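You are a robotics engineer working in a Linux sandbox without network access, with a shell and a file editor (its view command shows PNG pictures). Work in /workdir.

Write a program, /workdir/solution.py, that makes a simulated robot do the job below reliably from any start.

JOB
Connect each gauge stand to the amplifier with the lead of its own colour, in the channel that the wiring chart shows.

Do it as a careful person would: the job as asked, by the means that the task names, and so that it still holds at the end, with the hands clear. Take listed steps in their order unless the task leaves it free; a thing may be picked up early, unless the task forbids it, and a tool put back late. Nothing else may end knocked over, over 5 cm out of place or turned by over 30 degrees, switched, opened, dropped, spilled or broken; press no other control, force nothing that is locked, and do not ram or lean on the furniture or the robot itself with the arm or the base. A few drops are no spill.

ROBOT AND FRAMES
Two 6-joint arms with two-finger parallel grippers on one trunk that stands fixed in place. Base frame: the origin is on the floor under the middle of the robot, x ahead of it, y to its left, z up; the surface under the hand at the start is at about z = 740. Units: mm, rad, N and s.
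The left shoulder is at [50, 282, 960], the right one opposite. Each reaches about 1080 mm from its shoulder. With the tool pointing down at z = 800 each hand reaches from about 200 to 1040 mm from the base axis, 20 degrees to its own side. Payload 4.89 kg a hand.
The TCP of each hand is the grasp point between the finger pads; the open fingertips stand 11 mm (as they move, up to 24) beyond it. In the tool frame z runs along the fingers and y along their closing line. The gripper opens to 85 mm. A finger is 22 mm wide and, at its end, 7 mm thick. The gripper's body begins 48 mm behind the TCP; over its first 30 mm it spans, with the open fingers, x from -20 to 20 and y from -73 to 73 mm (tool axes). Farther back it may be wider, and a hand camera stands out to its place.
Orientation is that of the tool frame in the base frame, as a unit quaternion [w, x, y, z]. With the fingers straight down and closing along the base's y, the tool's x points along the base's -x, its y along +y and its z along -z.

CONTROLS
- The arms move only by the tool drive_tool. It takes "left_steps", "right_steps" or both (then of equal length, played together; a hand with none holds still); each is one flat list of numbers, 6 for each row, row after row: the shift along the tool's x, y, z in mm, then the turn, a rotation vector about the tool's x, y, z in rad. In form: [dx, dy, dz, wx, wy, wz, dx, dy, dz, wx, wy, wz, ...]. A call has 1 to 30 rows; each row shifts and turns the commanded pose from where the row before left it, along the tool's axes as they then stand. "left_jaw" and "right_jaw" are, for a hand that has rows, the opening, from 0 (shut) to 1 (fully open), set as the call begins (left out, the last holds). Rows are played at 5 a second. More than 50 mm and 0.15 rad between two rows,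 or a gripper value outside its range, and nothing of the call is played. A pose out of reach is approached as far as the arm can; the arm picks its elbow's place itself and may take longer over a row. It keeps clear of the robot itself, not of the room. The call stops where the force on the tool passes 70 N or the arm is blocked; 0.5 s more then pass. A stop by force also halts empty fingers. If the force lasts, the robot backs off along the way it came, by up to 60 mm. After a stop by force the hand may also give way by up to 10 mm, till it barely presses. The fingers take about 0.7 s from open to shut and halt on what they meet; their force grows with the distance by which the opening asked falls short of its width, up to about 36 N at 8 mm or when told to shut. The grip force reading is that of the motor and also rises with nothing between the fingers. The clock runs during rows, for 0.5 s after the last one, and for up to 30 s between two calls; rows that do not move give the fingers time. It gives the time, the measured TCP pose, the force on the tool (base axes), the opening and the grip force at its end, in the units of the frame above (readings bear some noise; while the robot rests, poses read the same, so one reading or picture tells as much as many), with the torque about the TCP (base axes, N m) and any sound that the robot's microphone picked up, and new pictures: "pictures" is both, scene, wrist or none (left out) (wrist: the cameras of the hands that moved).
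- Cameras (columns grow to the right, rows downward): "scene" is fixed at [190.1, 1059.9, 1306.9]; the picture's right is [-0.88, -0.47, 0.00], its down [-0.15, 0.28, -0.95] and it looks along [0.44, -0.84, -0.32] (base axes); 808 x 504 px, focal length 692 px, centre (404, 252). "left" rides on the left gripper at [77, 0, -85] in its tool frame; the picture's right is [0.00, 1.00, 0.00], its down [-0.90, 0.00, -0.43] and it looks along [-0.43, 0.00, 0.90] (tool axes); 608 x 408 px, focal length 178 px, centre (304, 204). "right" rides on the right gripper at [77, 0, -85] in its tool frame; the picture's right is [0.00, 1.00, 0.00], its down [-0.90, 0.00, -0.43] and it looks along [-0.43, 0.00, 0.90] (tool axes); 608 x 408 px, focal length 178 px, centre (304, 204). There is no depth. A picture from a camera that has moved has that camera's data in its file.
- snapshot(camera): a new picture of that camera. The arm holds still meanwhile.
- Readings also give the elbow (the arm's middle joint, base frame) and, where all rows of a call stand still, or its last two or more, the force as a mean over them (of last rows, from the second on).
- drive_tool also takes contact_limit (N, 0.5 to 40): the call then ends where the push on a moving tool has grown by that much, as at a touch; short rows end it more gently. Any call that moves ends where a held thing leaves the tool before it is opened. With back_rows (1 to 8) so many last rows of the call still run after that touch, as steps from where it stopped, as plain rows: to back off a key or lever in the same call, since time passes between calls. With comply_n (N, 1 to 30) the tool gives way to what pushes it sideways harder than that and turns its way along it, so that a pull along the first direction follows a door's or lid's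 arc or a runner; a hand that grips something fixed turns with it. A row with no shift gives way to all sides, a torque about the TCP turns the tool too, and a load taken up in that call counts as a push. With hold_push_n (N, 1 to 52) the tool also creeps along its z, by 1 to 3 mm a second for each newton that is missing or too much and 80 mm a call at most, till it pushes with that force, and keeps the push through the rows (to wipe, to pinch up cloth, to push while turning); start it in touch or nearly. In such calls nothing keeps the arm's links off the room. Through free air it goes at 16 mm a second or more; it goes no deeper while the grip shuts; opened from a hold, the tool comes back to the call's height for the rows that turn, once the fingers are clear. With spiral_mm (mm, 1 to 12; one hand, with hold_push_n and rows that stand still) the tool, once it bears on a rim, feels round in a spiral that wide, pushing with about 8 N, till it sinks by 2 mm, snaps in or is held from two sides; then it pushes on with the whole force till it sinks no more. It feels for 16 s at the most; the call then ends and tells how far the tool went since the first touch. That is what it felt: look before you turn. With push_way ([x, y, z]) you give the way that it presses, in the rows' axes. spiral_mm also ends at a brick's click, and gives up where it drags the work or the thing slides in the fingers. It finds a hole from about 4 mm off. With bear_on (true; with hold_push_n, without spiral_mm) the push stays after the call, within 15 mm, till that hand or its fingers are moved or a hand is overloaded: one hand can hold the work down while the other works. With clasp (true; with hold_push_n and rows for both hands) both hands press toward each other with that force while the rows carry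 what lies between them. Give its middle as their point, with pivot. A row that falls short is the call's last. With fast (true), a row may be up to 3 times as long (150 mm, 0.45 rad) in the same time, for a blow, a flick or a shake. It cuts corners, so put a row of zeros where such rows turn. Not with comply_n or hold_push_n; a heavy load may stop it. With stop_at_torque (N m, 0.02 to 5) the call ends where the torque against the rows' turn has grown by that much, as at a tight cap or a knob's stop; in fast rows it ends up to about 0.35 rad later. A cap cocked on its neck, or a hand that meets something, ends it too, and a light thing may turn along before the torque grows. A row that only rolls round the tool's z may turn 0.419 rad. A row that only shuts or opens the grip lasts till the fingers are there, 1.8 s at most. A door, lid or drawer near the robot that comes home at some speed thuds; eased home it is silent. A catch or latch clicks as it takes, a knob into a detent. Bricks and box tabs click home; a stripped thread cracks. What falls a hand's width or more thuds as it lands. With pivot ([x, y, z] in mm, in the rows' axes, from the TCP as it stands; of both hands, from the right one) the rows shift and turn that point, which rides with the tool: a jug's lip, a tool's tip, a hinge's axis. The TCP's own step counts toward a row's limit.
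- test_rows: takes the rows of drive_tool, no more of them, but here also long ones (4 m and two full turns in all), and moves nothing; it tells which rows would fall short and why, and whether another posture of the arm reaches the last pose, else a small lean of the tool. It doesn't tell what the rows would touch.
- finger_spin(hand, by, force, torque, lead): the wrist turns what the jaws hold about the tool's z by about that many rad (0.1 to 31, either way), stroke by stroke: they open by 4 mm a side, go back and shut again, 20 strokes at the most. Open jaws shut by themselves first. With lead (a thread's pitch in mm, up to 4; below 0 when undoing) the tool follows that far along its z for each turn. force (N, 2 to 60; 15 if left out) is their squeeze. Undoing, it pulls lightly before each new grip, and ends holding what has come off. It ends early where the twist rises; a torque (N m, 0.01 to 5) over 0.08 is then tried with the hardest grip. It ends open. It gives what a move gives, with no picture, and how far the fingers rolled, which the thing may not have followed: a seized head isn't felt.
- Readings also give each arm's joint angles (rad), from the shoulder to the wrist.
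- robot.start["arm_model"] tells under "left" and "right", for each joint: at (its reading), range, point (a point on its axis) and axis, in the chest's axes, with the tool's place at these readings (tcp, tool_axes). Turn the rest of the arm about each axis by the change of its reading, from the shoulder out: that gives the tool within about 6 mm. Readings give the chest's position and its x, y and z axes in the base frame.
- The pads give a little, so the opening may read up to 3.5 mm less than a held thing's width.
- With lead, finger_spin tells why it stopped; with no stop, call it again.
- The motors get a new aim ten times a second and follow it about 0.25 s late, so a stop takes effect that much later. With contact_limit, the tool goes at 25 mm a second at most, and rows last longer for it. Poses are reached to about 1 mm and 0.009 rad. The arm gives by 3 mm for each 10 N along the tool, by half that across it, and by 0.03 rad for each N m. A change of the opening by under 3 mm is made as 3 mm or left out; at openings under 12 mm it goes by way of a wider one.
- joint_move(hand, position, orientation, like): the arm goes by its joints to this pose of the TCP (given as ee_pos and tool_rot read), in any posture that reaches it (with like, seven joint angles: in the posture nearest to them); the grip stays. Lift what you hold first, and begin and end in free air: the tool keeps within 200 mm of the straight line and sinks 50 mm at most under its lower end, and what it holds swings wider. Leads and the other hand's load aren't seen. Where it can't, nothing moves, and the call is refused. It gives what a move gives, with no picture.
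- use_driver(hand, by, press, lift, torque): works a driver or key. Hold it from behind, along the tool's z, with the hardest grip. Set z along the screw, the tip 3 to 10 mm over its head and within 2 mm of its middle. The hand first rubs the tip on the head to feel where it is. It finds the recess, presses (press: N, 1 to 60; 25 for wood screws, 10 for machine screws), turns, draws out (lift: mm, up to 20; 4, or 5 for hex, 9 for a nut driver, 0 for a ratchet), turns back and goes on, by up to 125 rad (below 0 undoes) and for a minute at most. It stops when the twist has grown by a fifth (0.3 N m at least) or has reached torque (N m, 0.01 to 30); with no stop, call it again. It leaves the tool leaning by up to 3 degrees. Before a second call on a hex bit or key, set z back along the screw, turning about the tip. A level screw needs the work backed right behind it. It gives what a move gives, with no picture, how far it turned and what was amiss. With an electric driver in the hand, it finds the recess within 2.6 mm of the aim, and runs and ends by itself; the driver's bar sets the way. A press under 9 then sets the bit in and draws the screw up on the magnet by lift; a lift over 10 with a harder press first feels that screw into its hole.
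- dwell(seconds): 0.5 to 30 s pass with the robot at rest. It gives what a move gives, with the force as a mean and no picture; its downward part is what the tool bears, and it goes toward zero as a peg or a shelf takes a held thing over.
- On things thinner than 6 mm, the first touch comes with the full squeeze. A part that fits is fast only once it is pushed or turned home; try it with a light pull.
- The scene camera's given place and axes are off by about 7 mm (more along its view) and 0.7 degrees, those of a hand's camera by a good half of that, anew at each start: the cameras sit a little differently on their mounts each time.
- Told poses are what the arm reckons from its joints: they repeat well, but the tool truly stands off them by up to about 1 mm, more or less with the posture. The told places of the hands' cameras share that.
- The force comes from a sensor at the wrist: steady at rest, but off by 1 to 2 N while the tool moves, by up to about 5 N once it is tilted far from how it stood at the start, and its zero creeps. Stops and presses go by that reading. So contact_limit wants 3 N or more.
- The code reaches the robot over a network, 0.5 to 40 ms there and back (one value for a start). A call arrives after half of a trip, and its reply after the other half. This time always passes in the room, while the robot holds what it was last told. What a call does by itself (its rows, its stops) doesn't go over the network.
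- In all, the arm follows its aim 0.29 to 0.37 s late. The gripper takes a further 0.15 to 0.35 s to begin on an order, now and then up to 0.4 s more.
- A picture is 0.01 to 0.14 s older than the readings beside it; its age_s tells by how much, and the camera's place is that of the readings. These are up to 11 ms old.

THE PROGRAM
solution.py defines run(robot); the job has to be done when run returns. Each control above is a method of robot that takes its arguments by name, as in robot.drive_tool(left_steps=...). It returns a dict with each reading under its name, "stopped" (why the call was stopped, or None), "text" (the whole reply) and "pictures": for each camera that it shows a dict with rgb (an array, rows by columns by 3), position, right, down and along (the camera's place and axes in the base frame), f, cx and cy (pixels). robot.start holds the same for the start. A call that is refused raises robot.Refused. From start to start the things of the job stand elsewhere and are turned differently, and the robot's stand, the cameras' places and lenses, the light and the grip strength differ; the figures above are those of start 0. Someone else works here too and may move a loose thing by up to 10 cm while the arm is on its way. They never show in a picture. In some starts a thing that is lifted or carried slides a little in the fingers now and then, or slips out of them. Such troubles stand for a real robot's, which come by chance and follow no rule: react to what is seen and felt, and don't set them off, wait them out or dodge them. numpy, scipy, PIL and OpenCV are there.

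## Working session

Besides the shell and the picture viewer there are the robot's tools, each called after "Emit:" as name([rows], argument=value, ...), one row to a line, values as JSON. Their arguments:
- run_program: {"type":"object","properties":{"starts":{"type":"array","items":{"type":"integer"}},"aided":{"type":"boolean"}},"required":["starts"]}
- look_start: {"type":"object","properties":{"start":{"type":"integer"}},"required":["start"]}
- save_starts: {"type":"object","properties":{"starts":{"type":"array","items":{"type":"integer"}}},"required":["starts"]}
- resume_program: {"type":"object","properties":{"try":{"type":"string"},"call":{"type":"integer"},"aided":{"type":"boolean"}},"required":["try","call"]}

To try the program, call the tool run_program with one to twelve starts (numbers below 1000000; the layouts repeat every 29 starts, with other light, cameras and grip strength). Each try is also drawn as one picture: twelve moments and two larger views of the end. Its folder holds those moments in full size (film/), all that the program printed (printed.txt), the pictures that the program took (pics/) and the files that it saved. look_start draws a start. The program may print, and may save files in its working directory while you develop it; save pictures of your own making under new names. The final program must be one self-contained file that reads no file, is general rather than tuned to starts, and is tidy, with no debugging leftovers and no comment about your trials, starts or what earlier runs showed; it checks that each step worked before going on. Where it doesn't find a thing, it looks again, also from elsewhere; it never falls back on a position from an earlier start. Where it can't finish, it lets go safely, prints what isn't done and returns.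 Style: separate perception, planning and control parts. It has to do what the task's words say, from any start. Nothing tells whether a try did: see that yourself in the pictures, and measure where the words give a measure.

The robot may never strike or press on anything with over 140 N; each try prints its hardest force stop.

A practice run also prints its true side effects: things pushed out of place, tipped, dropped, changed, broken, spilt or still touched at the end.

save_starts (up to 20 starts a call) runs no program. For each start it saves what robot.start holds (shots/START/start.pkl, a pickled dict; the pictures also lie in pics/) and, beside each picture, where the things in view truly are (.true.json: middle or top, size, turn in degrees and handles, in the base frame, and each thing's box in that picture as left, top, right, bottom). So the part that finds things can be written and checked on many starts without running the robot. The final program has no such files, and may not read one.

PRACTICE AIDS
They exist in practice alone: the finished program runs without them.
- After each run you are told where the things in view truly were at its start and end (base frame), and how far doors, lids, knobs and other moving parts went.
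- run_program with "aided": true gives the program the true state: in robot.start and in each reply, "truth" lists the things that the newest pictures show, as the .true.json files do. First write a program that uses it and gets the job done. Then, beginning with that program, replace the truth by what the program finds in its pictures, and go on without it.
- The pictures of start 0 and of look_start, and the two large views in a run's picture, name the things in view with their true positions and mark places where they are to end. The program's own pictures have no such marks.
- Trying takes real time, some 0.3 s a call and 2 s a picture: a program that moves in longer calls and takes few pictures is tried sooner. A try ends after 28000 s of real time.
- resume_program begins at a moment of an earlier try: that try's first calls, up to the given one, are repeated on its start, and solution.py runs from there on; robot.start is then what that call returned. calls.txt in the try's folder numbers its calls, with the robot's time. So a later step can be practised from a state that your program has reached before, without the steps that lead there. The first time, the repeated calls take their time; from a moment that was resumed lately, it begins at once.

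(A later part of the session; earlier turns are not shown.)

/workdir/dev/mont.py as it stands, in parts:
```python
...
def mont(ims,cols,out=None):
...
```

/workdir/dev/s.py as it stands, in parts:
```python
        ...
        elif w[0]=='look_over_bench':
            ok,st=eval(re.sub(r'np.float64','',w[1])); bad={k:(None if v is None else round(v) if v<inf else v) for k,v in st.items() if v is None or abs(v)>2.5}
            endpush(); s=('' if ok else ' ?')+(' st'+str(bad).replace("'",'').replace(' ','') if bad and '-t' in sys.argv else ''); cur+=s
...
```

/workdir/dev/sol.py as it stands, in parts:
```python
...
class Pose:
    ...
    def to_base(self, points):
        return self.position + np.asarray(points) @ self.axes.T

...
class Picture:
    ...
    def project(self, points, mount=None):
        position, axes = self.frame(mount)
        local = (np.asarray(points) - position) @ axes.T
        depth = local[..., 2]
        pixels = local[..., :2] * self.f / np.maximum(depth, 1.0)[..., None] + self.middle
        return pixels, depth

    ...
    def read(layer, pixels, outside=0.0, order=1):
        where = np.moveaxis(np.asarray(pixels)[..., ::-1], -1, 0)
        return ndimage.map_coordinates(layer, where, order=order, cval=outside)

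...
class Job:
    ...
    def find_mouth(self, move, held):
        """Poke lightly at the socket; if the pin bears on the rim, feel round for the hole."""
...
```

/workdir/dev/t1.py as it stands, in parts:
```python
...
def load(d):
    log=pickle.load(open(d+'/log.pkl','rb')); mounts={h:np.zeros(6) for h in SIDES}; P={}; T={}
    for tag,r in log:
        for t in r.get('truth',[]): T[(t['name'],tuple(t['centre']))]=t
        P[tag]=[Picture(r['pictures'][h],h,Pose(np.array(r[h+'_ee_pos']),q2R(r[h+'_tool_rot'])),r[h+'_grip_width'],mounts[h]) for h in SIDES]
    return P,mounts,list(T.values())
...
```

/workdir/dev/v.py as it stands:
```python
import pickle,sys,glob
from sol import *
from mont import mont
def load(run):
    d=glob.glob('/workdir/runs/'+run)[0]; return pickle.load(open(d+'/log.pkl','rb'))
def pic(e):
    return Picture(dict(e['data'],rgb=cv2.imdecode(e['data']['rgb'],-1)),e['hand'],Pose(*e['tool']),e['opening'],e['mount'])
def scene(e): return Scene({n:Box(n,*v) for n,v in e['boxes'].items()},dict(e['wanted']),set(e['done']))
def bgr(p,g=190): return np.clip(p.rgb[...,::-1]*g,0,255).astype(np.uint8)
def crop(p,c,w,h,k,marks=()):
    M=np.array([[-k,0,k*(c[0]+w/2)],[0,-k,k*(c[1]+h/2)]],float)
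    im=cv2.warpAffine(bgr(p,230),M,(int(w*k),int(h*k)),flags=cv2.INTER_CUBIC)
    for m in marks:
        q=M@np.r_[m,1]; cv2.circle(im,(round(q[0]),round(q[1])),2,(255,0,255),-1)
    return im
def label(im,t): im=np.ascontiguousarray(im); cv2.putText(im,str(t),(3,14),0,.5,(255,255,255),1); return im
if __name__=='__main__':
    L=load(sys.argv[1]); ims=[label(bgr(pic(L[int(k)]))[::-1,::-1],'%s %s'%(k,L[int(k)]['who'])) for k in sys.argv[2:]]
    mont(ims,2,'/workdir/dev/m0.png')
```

```bash
cd /workdir; grep -v "^ " runs/022_start197/notes.txt | sed 's/np.float64//g' | cut -c1-200 | grep -n "" | sed -n '1,200p' | grep -v "next_clearing \[0.0s\] None\|way_out\|see_held" | cut -c1-190 | head -90
```

```text
1:calibrate [0.8s] ({'a': 32, 'r': 4, 'y': 5, 'g': 3, 'b': 3}, [[-3.4, 1.8, 1.8], [-3.7, 1.0, 2.6]])
2:survey [3.4s] {'a': [823.6, 95.0, 2.3], 'r': [817.0, 400.7, 9.7], 'y': [823.4, -68.5, -9.7], 'g': [932.2, -181.1, -27.3], 'b': [830.1, 275.2, -7.7]}
3:wiring_from [0.0s] ({'red': 1, 'yellow': 0, 'green': 2, 'blue': 3}, 1)
4:look_over_bench [1.6s] (True, {})
5:next_clearing [0.2s] sweep R r(694,-23,92|0.00)
6:look_over_bench [1.8s] (True, {})
7:next_clearing [0.3s] sweep L y(707,225,-94|0.00)
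8:look_over_bench [1.3s] (True, {})
10:next_move [0.1s] lim3 g(794,-1,90|0.99)->g1 R t35 s-34 a7 o39 c91 lean27   of r(709,-376,101|0.92) r(750,-374,100|0.87) y(712,577,-100|0.93) y(753,573,-98|0.93) g(751,-1,90|1.01) g(794,-1
11:replan [0.1s] g(794,-1,89|1.07)->g1 R t35 s-34 a7 o39 c91 lean27
15:socket_offset [0.0s] [0.1, 0.2]
16:press [0.0s] ('right', 20, None)
17:look_over_bench [1.3s] (True, {'g1': (2.0)})
19:next_move [0.0s] lim3 g(750,2,81|0.99)->a3 R t20 s0 a0 o29 c0   of r(709,-376,100|0.91) r(750,-373,100|0.87) y(712,577,-101|0.95) y(753,573,-99|0.92) g(750,2,81|0.99) b(750,127,-99|0.94) 
20:replan [0.0s] g(750,3,81|1.08)->a3 R t20 s0 a0 o29 c0
24:socket_offset [0.0s] [-0.2, 0.1]
25:look_over_bench [1.0s] (True, {'a3': (1.5), 'g1': (1.5)})
27:next_move [0.2s] lim3 b(750,126,-99|0.95)->b1 L t20 s0 a0 o29 c0   of r(709,-376,100|0.92) r(749,-373,101|0.89) y(753,573,-99|0.94) y(712,577,-100|0.92) b(750,126,-99|0.95) b(791,119,-100
28:replan [0.0s] b(751,127,-100|1.07)->b1 L t20 s0 a0 o29 c0
32:socket_offset [0.0s] [0.5, 0.2]
33:look_over_bench [0.9s] (True, {'a3': (1.5), 'g1': (2.5), 'b1': (1.5)})
35:next_move [0.0s] lim3 b(787,140,-83|0.97)->a4 L t35 s34 a0 o46 c69   of r(709,-376,101|0.91) r(750,-373,100|0.87) y(712,578,-100|0.94) y(753,573,-100|0.93) b(787,140,-83|0.97)
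36:replan [0.0s] b(788,137,-83|1.04)->a4 L t35 s34 a0 o46 c69
40:socket_offset [0.0s] [0.2, 0.1]
41:press [0.2s] ('right', 20, ([910.0, 59.0, 838.0], [-90.0, 20.0, 0.0]))
42:look_over_bench [0.7s] (True, {'a3': (1.0), 'a4': (2.0), 'g1': (1.5), 'b1': (2.5)})
44:next_move [0.0s] lim3 y(712,577,-100|0.95)->a1 L t20 s0 a0 o29 c0   of r(708,-375,101|0.91) r(750,-373,99|0.88) y(712,577,-100|0.95) y(753,573,-99|0.92)
45:replan [0.0s] y(712,573,-100|1.07)->a1 L t20 s0 a0 o29 c0
49:socket_offset [0.0s] [-0.1, 0.0]
50:press [0.3s] ('left', 20, ([905.0, 132.0, 838.0], [65.0, 35.0, 0.0]))
51:look_over_bench [0.9s] (True, {'a1': (1.5), 'b1': (1.5), 'a4': (1.5), 'a3': (1.0), 'g1': (1.5)})
53:next_move [0.0s] lim3 y(802,500,46|1.02)->y1 L t13 s0 a7 o29 c20   of r(709,-376,100|0.94) r(750,-373,100|0.88) y(802,500,46|1.02)
54:replan [0.0s] y(800,499,47|1.08)->y1 L t13 s0 a7 o29 c20
58:socket_offset [0.0s] [0.1, 0.3]
59:press [0.0s] ('left', 20, None)
60:TROUBLE the yellow plug did not snap home
61:calibrate [0.4s] ({'a': 8, 'r': 3, 'y': 0, 'g': 0, 'b': 0}, [[-3.4, 1.9, 1.9], [-3.7, 1.0, 2.6]])
62:survey [3.1s] {'a': [824.0, 95.1, 2.8], 'r': [817.3, 401.1, 9.6], 'y': [847.1, -72.5, -9.7], 'g': [932.2, -181.0, -27.3], 'b': [830.1, 275.7, -7.7]}
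63:look_over_bench [0.5s] (True, {'a1': (-0.0), 'b1': (2.0), 'a4': (2.5), 'a3': (2.0), 'y1': (-0.5), 'g1': (0.5)})
64:press [0.0s] ('right', 20, None)
65:TROUBLE the yellow plug did not snap home
66:calibrate [0.3s] ({'a': 8, 'r': 3, 'y': 0, 'g': 0, 'b': 0}, [[-3.5, 1.9, 1.9], [-3.7, 1.0, 2.7]])
67:survey [2.9s] {'a': [823.6, 94.9, 1.8], 'r': [817.2, 400.8, 9.6], 'y': [870.2, -78.0, -9.7], 'g': [932.2, -181.0, -27.3], 'b': [830.1, 275.7, -7.7]}
68:look_over_bench [0.5s] (True, {'a1': (2.0), 'b1': (2.0), 'a4': (1.0), 'a3': (1.5), 'y1': (12.0), 'g1': (1.5)})
69:press [0.0s] ('right', 20, None)
70:TROUBLE the yellow plug did not snap home
71:calibrate [0.4s] ({'a': 8, 'r': 3, 'y': 0, 'g': 0, 'b': 0}, [[-3.5, 2.0, 1.9], [-3.7, 1.0, 2.8]])
72:survey [3.0s] {'a': [824.1, 94.8, 2.8], 'r': [817.2, 400.7, 9.6], 'y': [882.0, -83.1, -9.7], 'g': [932.2, -181.0, -27.3], 'b': [830.1, 275.7, -7.7]}
73:look_over_bench [0.5s] (True, {'a1': (1.5), 'b1': (1.5), 'a4': (3.0), 'a3': (2.0), 'y1': (12.5), 'g1': (1.5)})
75:next_move [0.0s] lim3 r(709,-376,101|0.93)->a2 R t20 s0 a0 o29 c0   of r(709,-376,101|0.93) r(750,-373,100|0.88)
76:replan [0.0s] r(708,-372,101|1.08)->a2 R t20 s0 a0 o29 c0
80:socket_offset [0.0s] [0.2, 0.1]
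81:look_over_bench [0.5s] (True, {'a1': (1.0), 'b1': (2.0), 'a4': (3.0), 'a3': (2.0), 'y1': (13.0), 'g1': (0.5), 'a2': (1.0)})
83:next_move [0.0s] lim3 r(795,-270,-58|0.96)->r1 L t28 s0 a0 o29 c6   of r(795,-270,-58|0.96)
84:replan [0.0s] r(794,-270,-59|1.07)->r1 L t28 s0 a0 o29 c6
88:socket_offset [0.0s] [0.3, 0.0]
89:look_over_bench [0.2s] (True, {'a1': (0.5), 'b1': (2.0), 'a4': (2.5), 'r1': (2.0), 'a3': (2.0), 'y1': (13.0), 'g1': (0.5), 'a2': (1.0)})
91:next_move [0.0s] lim3 None   of 
92:next_move [0.0s] lim25 None   of 
93:look_over_bench [0.2s] (True, {'a1': (0.5), 'b1': (1.5), 'a4': (2.5), 'r1': (2.0), 'a3': (1.5), 'y1': (11.5), 'g1': (0.5), 'a2': (0.5)})
95:next_move [0.0s] lim3 None   of 
96:next_move [0.0s] lim25 None   of 
97:look_over_bench [0.3s] (True, {'a1': (0.5), 'b1': (1.5), 'a4': (2.5), 'r1': (1.5), 'a3': (1.5), 'y1': (11.5), 'g1': (0.5), 'a2': (0.5)})
99:next_move [0.0s] lim3 None   of 
100:next_move [0.0s] lim25 None   of 
101:TROUBLE no plug that can be taken was found
102:look_over_bench [0.2s] (True, {'a1': (0.5), 'b1': (2.0), 'a4': (3.0), 'r1': (1.5), 'a3': (2.5), 'y1': (13.0), 'g1': (2.0), 'a2': (1.0)})
104:next_move [0.0s] lim3 None   of 
105:next_move [0.0s] lim25 None   of 
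106:look_over_bench [0.2s] (True, {'a1': (1.0), 'b1': (2.0), 'a4': (3.0), 'r1': (1.5), 'a3': (2.5), 'y1': (11.5), 'g1': (2.0), 'a2': (1.0)})
108:next_move [0.0s] lim3 None   of 
109:next_move [0.0s] lim25 None   of 
110:look_over_bench [0.2s] (True, {'a1': (1.0), 'b1': (2.0), 'a4': (2.5), 'r1': (1.5), 'a3': (2.5), 'y1': (11.5), 'g1': (2.0), 'a2': (1.0)})
112:next_move [0.0s] lim3 None   of 
113:next_move [0.0s] lim25 None   of 
114:TROUBLE no plug that can be taken was found
115:look_over_bench [0.2s] (True, {'a1': (0.5), 'b1': (2.5), 'a4': (3.0), 'r1': (2.5), 'a3': (1.5), 'y1': (13.0), 'g1': (1.5), 'a2': (1.0)})
117:next_move [0.0s] lim3 None   of 
118:next_move [0.0s] lim25 None   of 
119:look_over_bench [0.2s] (True, {'a1': (0.5), 'b1': (2.0), 'a4': (2.5), 'r1': (2.5), 'a3': (1.5), 'y1': (11.5), 'g1': (1.5), 'a2': (1.0)})
121:next_move [0.0s] lim3 None   of 
122:next_move [0.0s] lim25 None   of 
123:look_over_bench [0.2s] (True, {'a1': (1.5), 'b1': (2.0), 'a4': (2.5), 'r1': (1.5), 'a3': (1.5), 'y1': (11.5), 'g1': (-0.0), 'a2': (1.0)})
125:next_move [0.0s] lim3 None   of 
126:next_move [0.0s] lim25 None   of 
127:TROUBLE no plug that can be taken was found
128:look_over_bench [0.2s] (True, {'a1': (0.5), 'b1': (2.0), 'a4': (3.0), 'r1': (1.5), 'a3': (2.0), 'y1': (12.5), 'g1': (1.5), 'a2': (1.0)})
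130:next_move [0.0s] lim3 None   of 
131:next_move [0.0s] lim25 None   of 
132:look_over_bench [0.2s] (True, {'a1': (0.5), 'b1': (2.0), 'a4': (3.0), 'r1': (1.5), 'a3': (2.0), 'y1': (11.5), 'g1': (1.5), 'a2': (1.0)})
```

```bash
cd /workdir; grep -B8 -A3 "TROUBLE" runs/022_start178/notes.txt | sed 's/np.float64//g' | cut -c1-200; grep -B10 -A1 TROUBLE runs/022_start180/notes.txt | cut -c1-200
```

```text
   #419 t844.4 rt1519 approach/park/go L[501.7, 450.3, 1000.0] F[0.6, -0.2, 1.0] w85.0 e1.7/0.007  
   #420 t845.5 rt1519 approach/park/go L[500.2, 449.4, 1000.1] F[0.4, 0.8, 0.3] w85.0 e0.6/0.006  
   #421 t848.1 rt1521 approach/go R[795.8, -332.3, 821.4] F[-0.1, 0.0, 1.4] w20.3 e0.8/0.005  
   #422 pic64 right approach/look_closely
replan [1.0s] r(834,-393,-57|0.82)->r1 R t28 s-180 a38 o21 c180 RELAYr(724,-340,-57|0.00)
   #423 t850.3 rt1524 approach/park/go L[500.1, 449.7, 1000.0] F[0.6, 0.5, 0.9] w85.0 e0.3/0.007  
   #424 t857.0 rt1529 approach/go R[859.1, -433.0, 820.8] F[-0.4, 1.5, 0.1] w20.3 e1.4/0.008  
   #425 pic65 right approach/look_closely
TROUBLE the red plug is not where it was
   #426 t863.2 rt1534 free_hands R[859.3, -433.0, 953.4] F[-0.1, 2.0, -0.3] w20.3 e1.7/0.007  
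   #427 t867.8 rt1537 look_over_bench/look_from/go L[813.0, 153.0, 983.9] F[0.8, 0.5, 1.1] w85.0 e1.2/0.005 R[813.9, -247.9, 983.8] F[-0.4, 0.6, 0.1] w85.0 e1.4/0.008  
   #428 pic66 left look_over_bench/look_from
--
   #430 t872.3 rt1542 approach/park/go L[499.3, 449.4, 1000.1] F[0.6, 0.6, 0.5] w85.0 e0.9/0.003  
   #431 t875.2 rt1544 approach/go R[793.7, -330.4, 821.0] F[-0.2, -0.1, 1.2] w19.5 e1.2/0.006  
   #432 pic68 right approach/look_closely
replan [1.0s] r(835,-394,-58|0.89)->r1 R t28 s-180 a33 o21 c175 RELAYr(736,-300,-58|0.00)
   #433 t877.3 rt1547 approach/park/go L[499.6, 449.3, 1000.2] F[0.8, 0.6, 0.7] w85.0 e0.8/0.004  
   #434 t883.8 rt1552 approach/go R[856.0, -430.3, 820.4] F[-0.4, 1.6, 0.4] w19.5 e1.9/0.003  
   #435 t884.8 rt1553 approach/go R[857.3, -430.5, 822.6] F[-0.5, 1.6, 0.1] w19.5 e0.6/0.003  
   #436 pic69 right approach/look_closely
TROUBLE the red plug is not where it was
   #437 t891.1 rt1558 free_hands R[858.0, -430.7, 954.5] F[-0.4, 2.1, -0.1] w19.5 e1.2/0.003  
   #438 t895.6 rt1561 look_over_bench/look_from/go L[812.9, 152.7, 984.4] F[0.6, 0.7, 0.0] w85.0 e0.7/0.004 R[813.8, -247.8, 985.5] F[-0.2, 1.1, 0.5] w85.0 e0.8/0.004  
   #439 pic70 left look_over_bench/look_from
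--
next_move [0.7s] lim3 r(832,-389,-58|0.87)->r1 R t35 s-180 a38 o21 c192 RELAYr(724,-340,-58|0.00)   of r(832,-389,-58|0.87)
   #441 t900.0 rt1566 approach/park/go L[500.0, 449.8, 1000.0] F[0.7, 0.4, 0.4] w85.0 e0.2/0.003  
   #442 t905.2 rt1570 approach/go R[857.6, -431.4, 821.7] F[-0.9, 1.7, 0.1] w20.7 e0.4/0.003  
   #443 pic72 right approach/look_closely
replan [1.0s] r(824,-381,-59|0.88)->r1 R t20 s0 a-60 o20 c186 RELAYr(736,-300,-59|0.00)
   #444 t907.3 rt1573 approach/park/go L[500.1, 449.6, 999.9] F[0.5, 0.1, 0.5] w85.0 e0.4/0.003  
   #445 t914.0 rt1577 approach/go R[789.5, -324.2, 822.2] F[-0.5, 0.4, 0.7] w20.7 e0.5/0.002  
   #446 pic73 right approach/look_closely
TROUBLE the red plug is not where it was
   #447 t920.3 rt1582 free_hands R[790.1, -324.0, 955.6] F[0.5, -0.2, 0.6] w20.7 e1.0/0.002  
   #448 t923.5 rt1585 look_over_bench/look_from/go L[813.3, 152.3, 984.1] F[0.2, 0.6, 0.5] w85.0 e1.0/0.003 R[814.5, -247.6, 985.0] F[-0.2, 0.7, 0.0] w84.6 e1.2/0.007  
   #449 pic74 left look_over_bench/look_from
   #410 t875.1 rt1475 pick R[761.7, -412.0, 767.3] F[-0.8, 0.3, 1.0] w13.5 e0.8/0.006  
   #411 pic69 right pick
see_held [0.0s] [-0.5, 0.2, 0.2, 0.6]
way_out [0.0s] 0
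   #412 t906.9 rt1587 line_up/carry_to/carry R[802.1, 198.9, 788.9] F[0.3, -0.4, 0.9] w13.5 e1.8/0.009  
   #413 t908.1 rt1589 line_up/carry_to/carry R[802.1, 198.9, 789.0] F[0.3, -0.2, 1.1] w13.5 e1.9/0.009  
   #414 t909.2 rt1592 line_up/carry_to/carry R[801.6, 199.8, 786.8] F[0.3, 0.1, 1.9] w13.5 e0.8/0.006  
   #415 pic70 right line_up
see_held [0.0s] [-0.2, -0.6, 0.5, 7.8]
socket_offset [0.0s] [-0.1, -0.2]
TROUBLE the red plug sits askew in the fingers
      d-24.9
```

```bash
cd /workdir; awk '/y\(800,499,47/{p=1} p{print} /survey \[2.9s\]/{if(p)exit}' runs/022_start197/notes.txt | grep -v "survey/\|park/go" | cut -c1-180 | awk '/^      d/{printf " %s",$1; next} {printf "\n%s",$0}' | sed 's/ t[0-9.]* rt[0-9]*//' | head -90
```

```text
replan [0.0s] y(800,499,47|1.08)->y1 L t13 s0 a7 o29 c20
   #268 pick/go L[802.2, 500.7, 822.1] F[0.1, 0.8, -1.4] w29.2 e0.6/0.003  
   #269 pick L[802.7, 500.7, 787.0] F[-0.1, 0.6, -0.9] w29.2 e1.7/0.003  
   #270 pick L[802.7, 500.7, 787.2] F[0.2, 0.7, -0.7] w29.2 e1.8/0.003  
   #271 pick L[801.9, 501.4, 785.2] F[0.3, 0.7, -0.8] w29.2 e0.8/0.006  
   #272 pick L[802.0, 501.3, 766.9] F[-0.1, 0.6, -0.8] w29.2 e0.8/0.006  
   #273 pick L[802.0, 501.3, 766.9] F[0.0, 0.7, -0.8] w14.0 e0.8/0.006  
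   #274 pic46 left pick
see_held [0.0s] [0.7, 0.3, 0.1, 0.4]
way_out [0.0s] 0
   #275 line_up/carry_to/carry L[755.9, -56.8, 799.2] F[-0.1, -0.3, -0.6] w14.0 e1.7/0.005  
   #276 line_up/carry_to/carry L[755.9, -56.7, 799.2] F[-0.2, -0.1, -0.6] w14.0 e1.7/0.005  
   #277 line_up/carry_to/carry L[755.9, -56.7, 799.2] F[-0.4, -0.1, -0.7] w14.0 e1.7/0.005  
   #278 line_up/carry_to/carry L[756.7, -57.1, 800.1] F[-0.6, 0.1, -0.8] w14.0 e0.8/0.009  
   #279 pic47 left line_up
see_held [0.0s] [0.1, 0.8, 1.9, 3.7]
socket_offset [0.0s] [0.1, 0.3]
   #280 insert/find_mouth L[773.8, -64.4, 802.7] F[-0.5, 0.2, -1.6] w14.0 e0.8/0.006  
   #281 insert/find_mouth L[774.7, -63.6, 802.4] F[-0.8, 0.0, -1.3] w14.0 e0.4/0.006  
   #282 insert/find_mouth L[782.4, -64.9, 801.6] F[-0.3, 0.2, 0.4] w14.0 e1.1/0.006  stopped in row 13 (left hand): the force on the tool changed by as much as was as d1.0
   #283 insert/find_mouth L[784.2, -70.8, 804.2] F[-8.0, 8.6, 3.7] w14.0 e6.6/0.025   d3.4
   #284 insert/find_mouth L[790.7, -69.3, 810.8] F[-1.0, 0.2, 0.5] w14.0 e0.0/0.000  stopped in row 5 (left hand): it sank and bears again, or is held from two sides; d9.5 d9.5
   #285 insert/push L[791.7, -69.4, 811.5] F[-9.4, 2.7, 3.1] w14.0 e2.6/0.011   d10.3
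   #286 insert/push L[791.7, -69.4, 811.6] F[-8.4, 2.1, 1.5] w14.0 e3.2/0.011   d10.3
   #287 insert/push L[795.8, -69.3, 815.7] F[-10.7, 4.0, 6.9] w14.0 e4.5/0.009   d14.4
   #288 insert/push L[797.2, -70.0, 816.6] F[-8.4, 2.6, 5.8] w14.0 e3.2/0.009   d15.9
   #289 insert/push L[797.4, -70.1, 816.6] F[-8.3, 2.8, 2.9] w14.0 e2.7/0.011   d16.1
   #290 insert/push L[797.7, -70.1, 816.8] F[-10.0, 2.1, 3.3] w14.0 e3.1/0.012   d16.3
   #291 insert/push L[798.0, -69.9, 817.1] F[-9.6, 1.7, 1.5] w14.0 e3.4/0.014   d16.5
   #292 insert/push L[799.9, -70.4, 818.7] F[-13.6, 2.8, 4.6] w14.0 e5.0/0.020   d18.4
   #293 insert/push L[801.3, -70.7, 819.2] F[-12.6, 2.2, 2.8] w14.0 e4.1/0.020   d19.8
   #294 insert/push L[801.7, -70.5, 819.9] F[-10.3, 0.8, 2.3] w14.0 e4.2/0.016   d20.3
   #295 insert/push L[805.0, -71.3, 821.4] F[-12.1, 2.7, 3.8] w14.0 e4.4/0.020   d23.6
   #296 insert/push L[806.4, -71.5, 822.1] F[-9.8, 1.1, 3.6] w14.0 e3.6/0.014   d25.1
   #297 insert/push L[806.1, -71.5, 822.0] F[-2.5, -0.2, 0.0] w14.0 e1.4/0.006   d25.0
   #298 release L[807.0, -70.9, 822.0] F[-0.3, 0.4, 0.1] w25.6 e0.9/0.007  
   #299 release L[807.2, -67.0, 876.9] F[0.2, 0.1, -0.7] w25.6 e0.4/0.007  
press [0.0s] ('left', 20, None)
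   #301 press_home/go L[750.1, -56.2, 854.9] F[0.9, 0.2, 0.9] w25.6 e0.4/0.001  
   #302 press_home L[750.4, -56.3, 799.4] F[0.5, -0.3, 0.8] w25.6 e0.7/0.003  
   #303 press_home L[749.6, -55.5, 799.8] F[0.4, 0.1, 0.8] w25.6 e0.3/0.003  
   #304 press_home L[749.6, -55.5, 799.8] F[0.8, -0.1, 0.8] w9.2 e0.3/0.003   d6.5
   #305 press_home/push L[752.8, -56.7, 799.8] F[-0.9, 0.2, -0.3] w9.2 e0.9/0.003   d9.9
   #306 press_home/push L[754.9, -56.6, 800.0] F[-0.1, -0.3, -0.3] w9.2 e0.3/0.003   d11.9
   #307 press_home/push L[757.8, -57.0, 800.1] F[-1.0, 0.3, 0.0] w9.2 e0.6/0.003   d14.9
   #308 press_home/push L[759.8, -57.6, 800.2] F[-0.7, -0.1, -0.4] w9.2 e0.5/0.003   d16.9
   #309 press_home/push L[762.3, -57.8, 799.9] F[-1.0, -0.2, 0.2] w9.2 e0.4/0.003   d19.4
   #310 press_home/push L[764.5, -58.5, 799.7] F[-0.5, 0.0, -0.2] w9.2 e0.4/0.003   d21.7
   #311 press_home/push L[767.3, -59.1, 799.5] F[-0.5, -0.3, -0.1] w9.2 e0.8/0.003   d24.6
   #312 press_home/push L[769.5, -59.3, 799.7] F[-0.4, 0.0, 0.0] w9.2 e0.5/0.003   d26.8
   #313 press_home/push L[771.1, -59.5, 799.8] F[-0.6, 0.0, -0.3] w9.2 e0.6/0.003   d28.4
   #314 press_home/push L[772.4, -59.8, 799.8] F[-0.9, 0.2, -0.3] w9.2 e0.4/0.003   d29.7
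   #315 press_home/push L[773.8, -59.8, 799.6] F[-0.4, 0.3, -0.2] w9.2 e0.4/0.003   d31.1
   #316 press_home/push L[775.4, -60.0, 799.8] F[-0.4, 0.0, -0.3] w9.2 e0.6/0.003   d32.7
   #317 press_home/push L[776.8, -60.2, 799.4] F[-0.5, 0.2, -0.2] w9.2 e0.5/0.003   d34.1
   #318 press_home/push L[778.4, -61.1, 799.1] F[-0.2, 0.3, -0.1] w9.2 e0.7/0.003   d35.9
   #319 press_home/push L[780.0, -61.4, 799.1] F[-0.5, 0.1, -0.3] w9.2 e0.8/0.003   d37.5
   #320 press_home/push L[781.3, -61.5, 799.2] F[-0.5, 0.1, -0.3] w9.2 e0.6/0.003   d38.8
   #321 press_home/push L[782.8, -61.6, 799.0] F[-0.7, -0.1, -0.5] w9.2 e0.5/0.003   d40.3
   #322 press_home/push L[782.8, -61.6, 799.0] F[-0.6, 0.0, -0.1] w9.2 e0.7/0.003  
   #323 press_home L[782.8, -61.6, 799.0] F[-0.5, 0.3, -0.5] w0.0 e0.7/0.003   d40.3 d40.3
   #324 press_home/push L[784.1, -61.9, 799.2] F[-0.7, -0.1, 0.1] w0.0 e0.6/0.003   d41.6
   #325 press_home/push L[785.6, -62.0, 798.9] F[-0.6, -0.1, -0.1] w0.0 e0.5/0.003   d43.1
   #326 press_home/push L[787.0, -62.1, 799.0] F[-0.4, 0.2, 0.0] w0.0 e0.5/0.003   d44.5
   #327 press_home/push L[788.3, -62.2, 799.1] F[-0.9, 0.4, -0.3] w0.0 e0.4/0.003   d45.8
   #328 press_home/push L[789.9, -62.5, 799.0] F[-0.4, 0.4, -0.1] w0.0 e0.4/0.003   d47.4
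   #329 press_home/push L[791.2, -62.5, 799.1] F[-0.4, 0.2, -0.4] w0.0 e0.4/0.003   d48.7
   #330 press_home/push L[792.9, -62.9, 799.1] F[-0.4, -0.4, -0.2] w0.0 e0.6/0.003   d50.5
   #331 press_home/push L[794.5, -63.3, 798.3] F[-0.4, -0.2, -0.1] w0.0 e0.7/0.003   d52.1
   #332 press_home/push L[794.4, -63.3, 798.4] F[-0.7, -0.3, 0.1] w0.0 e0.6/0.003  
   #333 press_home/release L[794.4, -63.3, 798.4] F[-0.5, -0.1, 0.1] w26.0 e0.6/0.003  
   #334 press_home/release L[794.3, -63.7, 853.4] F[-0.5, -0.2, -0.6] w26.0 e0.6/0.003  
TROUBLE the yellow plug did not snap home
   #335 free_hands L[794.1, -64.0, 955.4] F[0.0, -0.2, -0.5] w26.0 e0.7/0.003  
calibrate [0.4s] ({'a': 8, 'r': 3, 'y': 0, 'g': 0, 'b': 0}, [[-3.4, 1.9, 1.9], [-3.7, 1.0, 2.6]])
survey [3.1s] {'a': [824.0, 95.1, 2.8], 'r': [817.3, 401.1, 9.6], 'y': [847.1, -72.5, -9.7], 'g': [932.2, -181.0, -27.3], 'b': [830.1, 275.7, -7.7]}
   #352 look_over_bench/look_from/go L[756.3, 295.4, 984.8] F[-0.8, 1.2, -1.7] w85.2 e1.0/0.002 R[756.8, -105.3, 984.8] F[0.1, -0.4, -0.4] w85.2 e0.6/0.005  
   #353 pic58 left look_over_bench/look_from
   #354 pic59 right look_over_bench/look_from
look_over_bench [0.5s] (True, {'a1': np.float64(-0.0), 'b1': np.float64(2.0), 'a4': np.float64(2.5), 'a3': np.float64(2.0), 'y1': np.float64(-0.5), 'g1': np.float64(0.5)})
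press [0.0s] ('right', 20, None)
   #356 press_home/go R[774.1, -60.3, 855.5] F[1.1, -0.3, 0.3] w26.0 e0.9/0.004  
   #357 press_home R[774.6, -60.3, 800.0] F[1.0, -0.5, 0.0] w26.0 e1.0/0.004  
   #358 press_home R[773.7, -60.0, 799.9] F[0.9, -0.4, 0.2] w26.0 e0.8/0.004  
   #359 press_home R[773.7, -60.0, 799.8] F[1.0, -0.3, -0.2] w9.6 e0.8/0.004   d7.1
   #360 press_home/push R[776.6, -60.4, 800.0] F[-0.2, 0.1, 0.5] w9.6 e1.1/0.004   d10.1
   #361 press_home/push R[779.3, -60.9, 799.9] F[-0.6, 0.4, 0.1] w9.6 e1.2/0.004   d12.8
   #362 press_home/push R[781.6, -61.4, 800.3] F[-0.5, 0.3, -0.1] w9.6 e1.2/0.004   d15.1
   #363 press_home/push R[784.5, -61.7, 799.9] F[-0.2, 0.1, 0.2] w9.6 e1.5/0.004   d18.1
```

```bash
cd /workdir/dev; python3 - <<'E'
from t7 import *
ims=[]
for run,ks in (('022_start197',(46,47)),('022_start180',(69,70)),('022_start197',(42,))):
    L=load(run)
    for k in ks:
        p=pic(L[k]); c=p.project(p.tool.to_base([-10,0,18.]))[0]
        ims.append(label(crop(p,c,56,110,5),'%s %d %s'%(run[-3:],k,L[k]['who'])))
mont(ims,5,'m0.png')
L=load('022_start178')
mont([label(bgr(pic(L[k]))[::-1,::-1],k) for k in (64,65,73,75)],2,'m1.png')
E
grep -h "see_held" ../runs/022*/notes.txt ../runs/018*/notes.txt | python3 -c "
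import sys,re,numpy as np
v=[eval(l.split('] ',1)[1]) for l in sys.stdin]; print(sum(x is None for x in v)); v=np.array([x for x in v if x]); print(len(v)); print(np.sort(v[:,3])[:12],np.sort(v[:,3])[-25:])"; grep -c "find_mouth.*sank\|find_mouth.*stopped" ../runs/022*/notes.txt ../runs/018*/notes.txt | grep -v ":0"
```

```text
1
385
[-13.1  -3.4  -2.8  -2.4  -2.   -1.3  -1.1  -1.1  -1.1  -1.   -0.9  -0.9] [1.4 1.4 1.5 1.6 1.6 1.7 1.9 2.2 2.4 2.5 2.6 2.8 3.1 3.2 3.2 3.4 3.5 3.5
 3.7 4.1 4.3 5.4 6.8 7.3 7.8]
../runs/022_start175/notes.txt:2
../runs/022_start180/notes.txt:2
../runs/022_start195/notes.txt:3
../runs/022_start196/notes.txt:2
../runs/022_start197/notes.txt:2
../runs/022_start198/notes.txt:2
../runs/022_start202/notes.txt:2
../runs/018_start142/notes.txt:2
../runs/018_start145/notes.txt:2
../runs/018_start147/notes.txt:3
../runs/018_start152/notes.txt:2
../runs/018_start162/notes.txt:2
```

View /workdir/dev/m0.png

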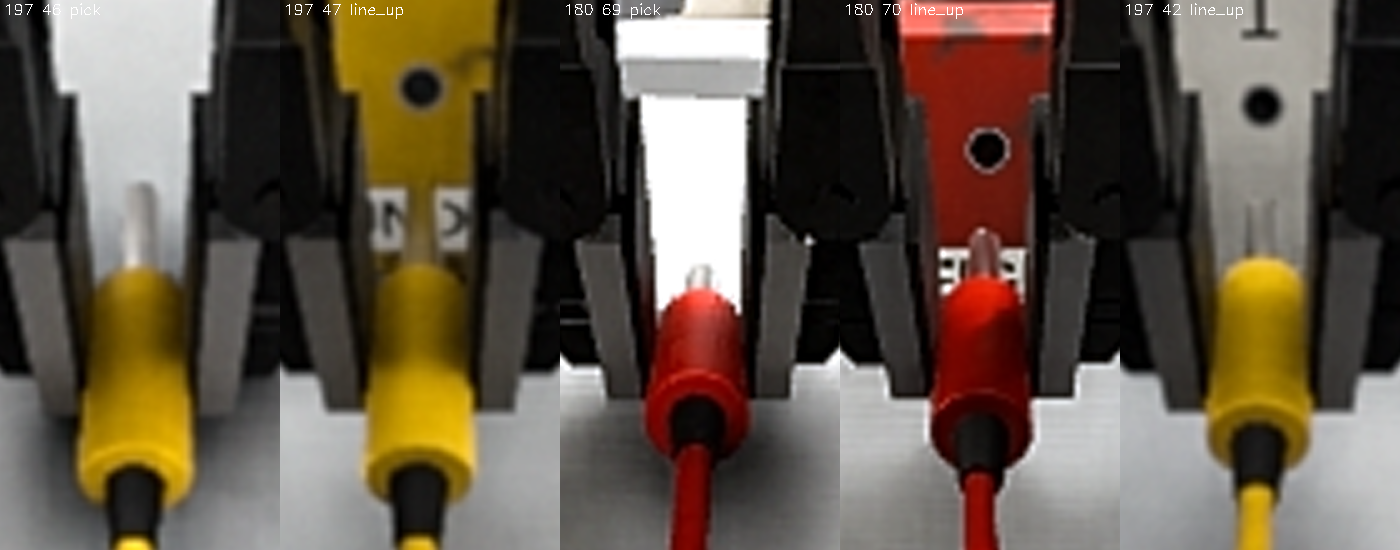

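View /workdir/dev/m1.png

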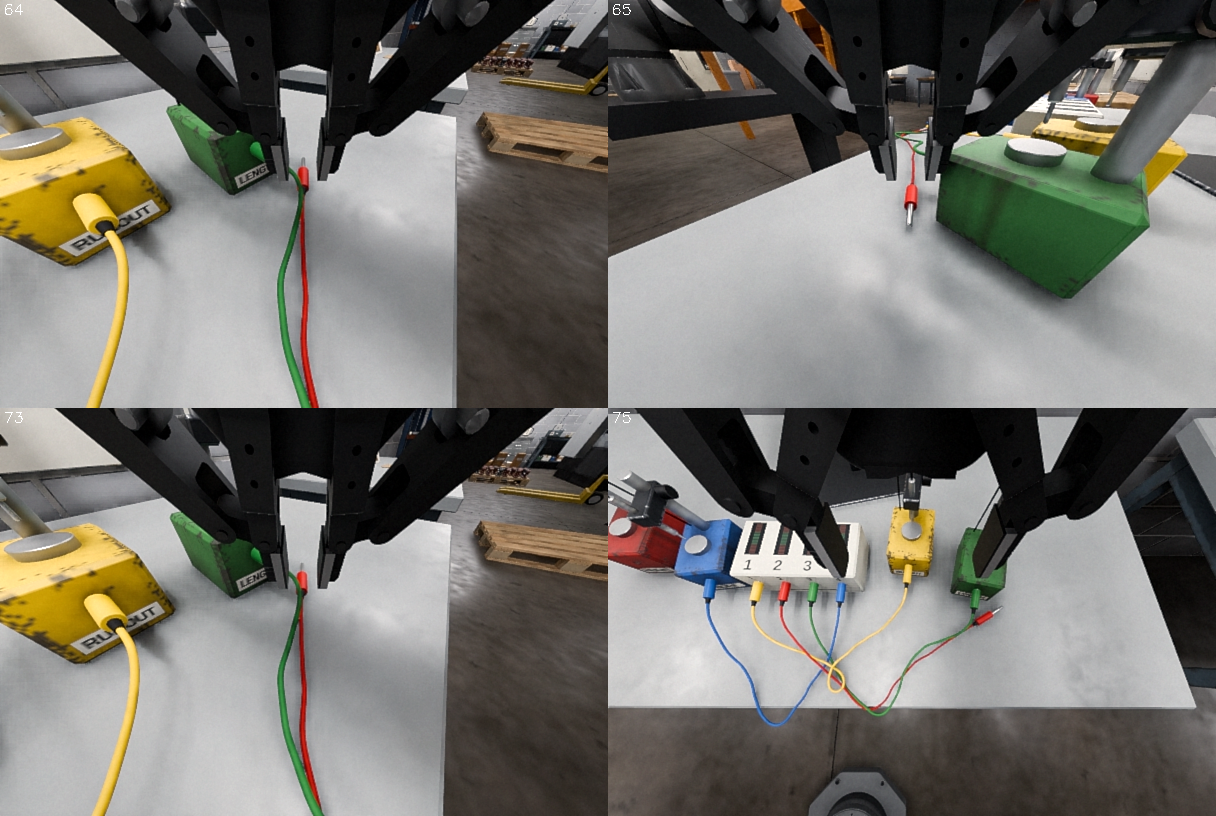

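```bash
cd /workdir/dev; cat > t26.py <<'E'
import glob,re,numpy as np
for f in sorted(glob.glob('/workdir/runs/01[78]_*/notes.txt')+glob.glob('/workdir/runs/022_*/notes.txt')):
    L=open(f).read().split('\n')
    st=[i for i,l in enumerate(L) if l.startswith('replan')]
    for a,b in zip(st,st[1:]+[len(L)]):
        B=L[a:b]; fm=[l for l in B if 'find_mouth' in l]; pu=[l for l in B if 'insert/push' in l]
        if not fm: continue
        P=lambda l:np.array(eval(re.search(r' [LR](\[.*?\])',l).group(1)))
        k=next((i for i,l in enumerate(fm) if 'stopped' in l),None)
        if k is None: continue
        sh=[l.split('] ',1)[1] for l in B if l.startswith('see_held')]
        ds=[l.strip() for l in B if l.startswith('      d')][:3]
        pic=[re.search(r'pic(\d+)',l).group(1) for l in B if 'pic' in l and 'line_up' in l]
        print(f[14:26],pic,re.sub(r'\(.*?\)','',B[0][14:]),*sh,'dz',[round(float(P(l)[2]-P(fm[k-1])[2]),1) for l in fm[k:]+pu[-1:]],*ds)
E
python3 t26.py
```

```text
017_start124 ['27'] g->a3 R t20 s0 a0 o29 c0 [0.3, -0.1, 0.1, -0.2] [0.0, -0.2, 0.3, 0.7] dz [-0.3, 1.1, 1.0] d2.3 d20.9 d20.9
017_start130 ['66'] r->r1 L t28 s0 a0 o29 c6 lean-14 [-1.3, -0.0, 0.0, 0.1] [0.1, -0.1, 0.3, -2.2] dz [0.1, 0.7, 0.6] d2.0 d19.1 d19.1
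017_start131 ['59'] y->y1 L t28 s0 a0 o29 c6 [-0.3, -0.4, 0.1, 0.2] [0.1, 0.5, 0.8, 1.1] dz [0.4, 1.7, 1.0] d1.0 d19.2 d19.2
018_start142 ['27'] g->a3 R t20 s0 a0 o29 c0 [0.5, -0.3, 0.1, -0.3] [0.1, -0.1, 0.6, 0.8] dz [0.1, 1.4, 1.6] d2.1 d18.5 d18.5
018_start145 ['48'] y->y1 L t28 s0 a-6 o29 c13 [-0.2, 0.1, 0.1, 0.2] [-0.0, 0.0, 0.0, 0.9] dz [-0.7, 0.9, 0.8] d2.2 d19.3 d19.3
018_start147 ['22'] g->g1 R t20 s0 a0 o29 c0 [-0.1, -0.5, 0.2, -0.6] [0.3, -0.2, 2.2, 2.5] dz [0.1, 0.6, 0.3] d3.0 d21.3 d21.3
018_start147 ['56'] r->a2 R t20 s0 a0 o29 c0 [-0.1, -0.5, 0.1, -0.3] [0.3, -0.4, 3.8, 7.3] dz [-1.2, -0.7] d7.5 d7.5 d10.3
018_start152 ['48'] y->y1 R t28 s0 a0 o29 c6 [-1.2, -0.5, 0.1, 0.2] [0.1, 0.2, 0.6, 0.5] dz [-0.9, 2.0, 2.3] d0.6 d18.4 d18.4
018_start162 ['63'] y->y1 R t28 s0 a0 o29 c6 [-0.4, -0.3, 0.1, 0.4] [0.1, 0.2, 0.7, 0.8] dz [-0.3, 1.7, 1.8] d0.4 d18.6 d18.6
022_start175 ['63'] r->r1 L t28 s0 a0 o29 c6 [-0.4, 0.1, 0.1, 0.4] [-0.1, -0.1, -0.2, 0.1] dz [-0.1, 0.0, 0.2] d3.2 d20.4 d20.4
022_start180 ['36'] g->a3 R t20 s0 a0 o29 c0 [0.2, 0.1, 0.2, -0.5] [0.2, -0.2, 0.9, 1.1] dz [-0.1, 1.5, 1.8] d2.6 d19.3 d19.3
022_start195 ['45'] y->a1 L t20 s0 a0 o29 c0 [1.3, -0.1, 0.1, 0.3] [0.2, -0.0, 0.8, 0.4] dz [0.1, 2.1, 2.6] d2.9 d21.3 d21.3
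022_start195 ['68'] r->r1 L t28 s0 a0 o29 c6 [-0.0, 0.0, 0.0, 0.0] [-0.0, -0.1, 0.1, 0.0] dz [-0.5, 0.5, 0.5] d2.3 d19.5 d19.5
022_start196 ['60'] r->r1 L t28 s0 a0 o29 c6 [-0.7, -0.1, -0.0, -0.0] [-0.0, 0.2, 0.1, 0.5] dz [-0.8, 0.3, 0.2] d3.1 d20.8 d20.8
022_start197 ['47'] y->y1 L t13 s0 a7 o29 c20 [0.7, 0.3, 0.1, 0.4] [0.1, 0.8, 1.9, 3.7] dz [-0.8, 1.8, 8.4, 19.6] d1.0 d3.4 d9.5
022_start198 ['22'] g->g1 R t28 s-25 a0 o40 c44 [0.0, 0.1, 0.1, 0.3] [0.2, -0.4, 0.9, 0.6] dz [0.2, 0.1, 0.5] d1.9 d18.9 d18.9
022_start202 ['58'] r->r1 R t28 s0 a7 o22 c28 [-1.9, 1.2, 0.2, -0.8] [0.2, -0.5, 0.9, 0.5] dz [0.2, 2.2, 2.5] d1.4 d19.7 d19.7
```

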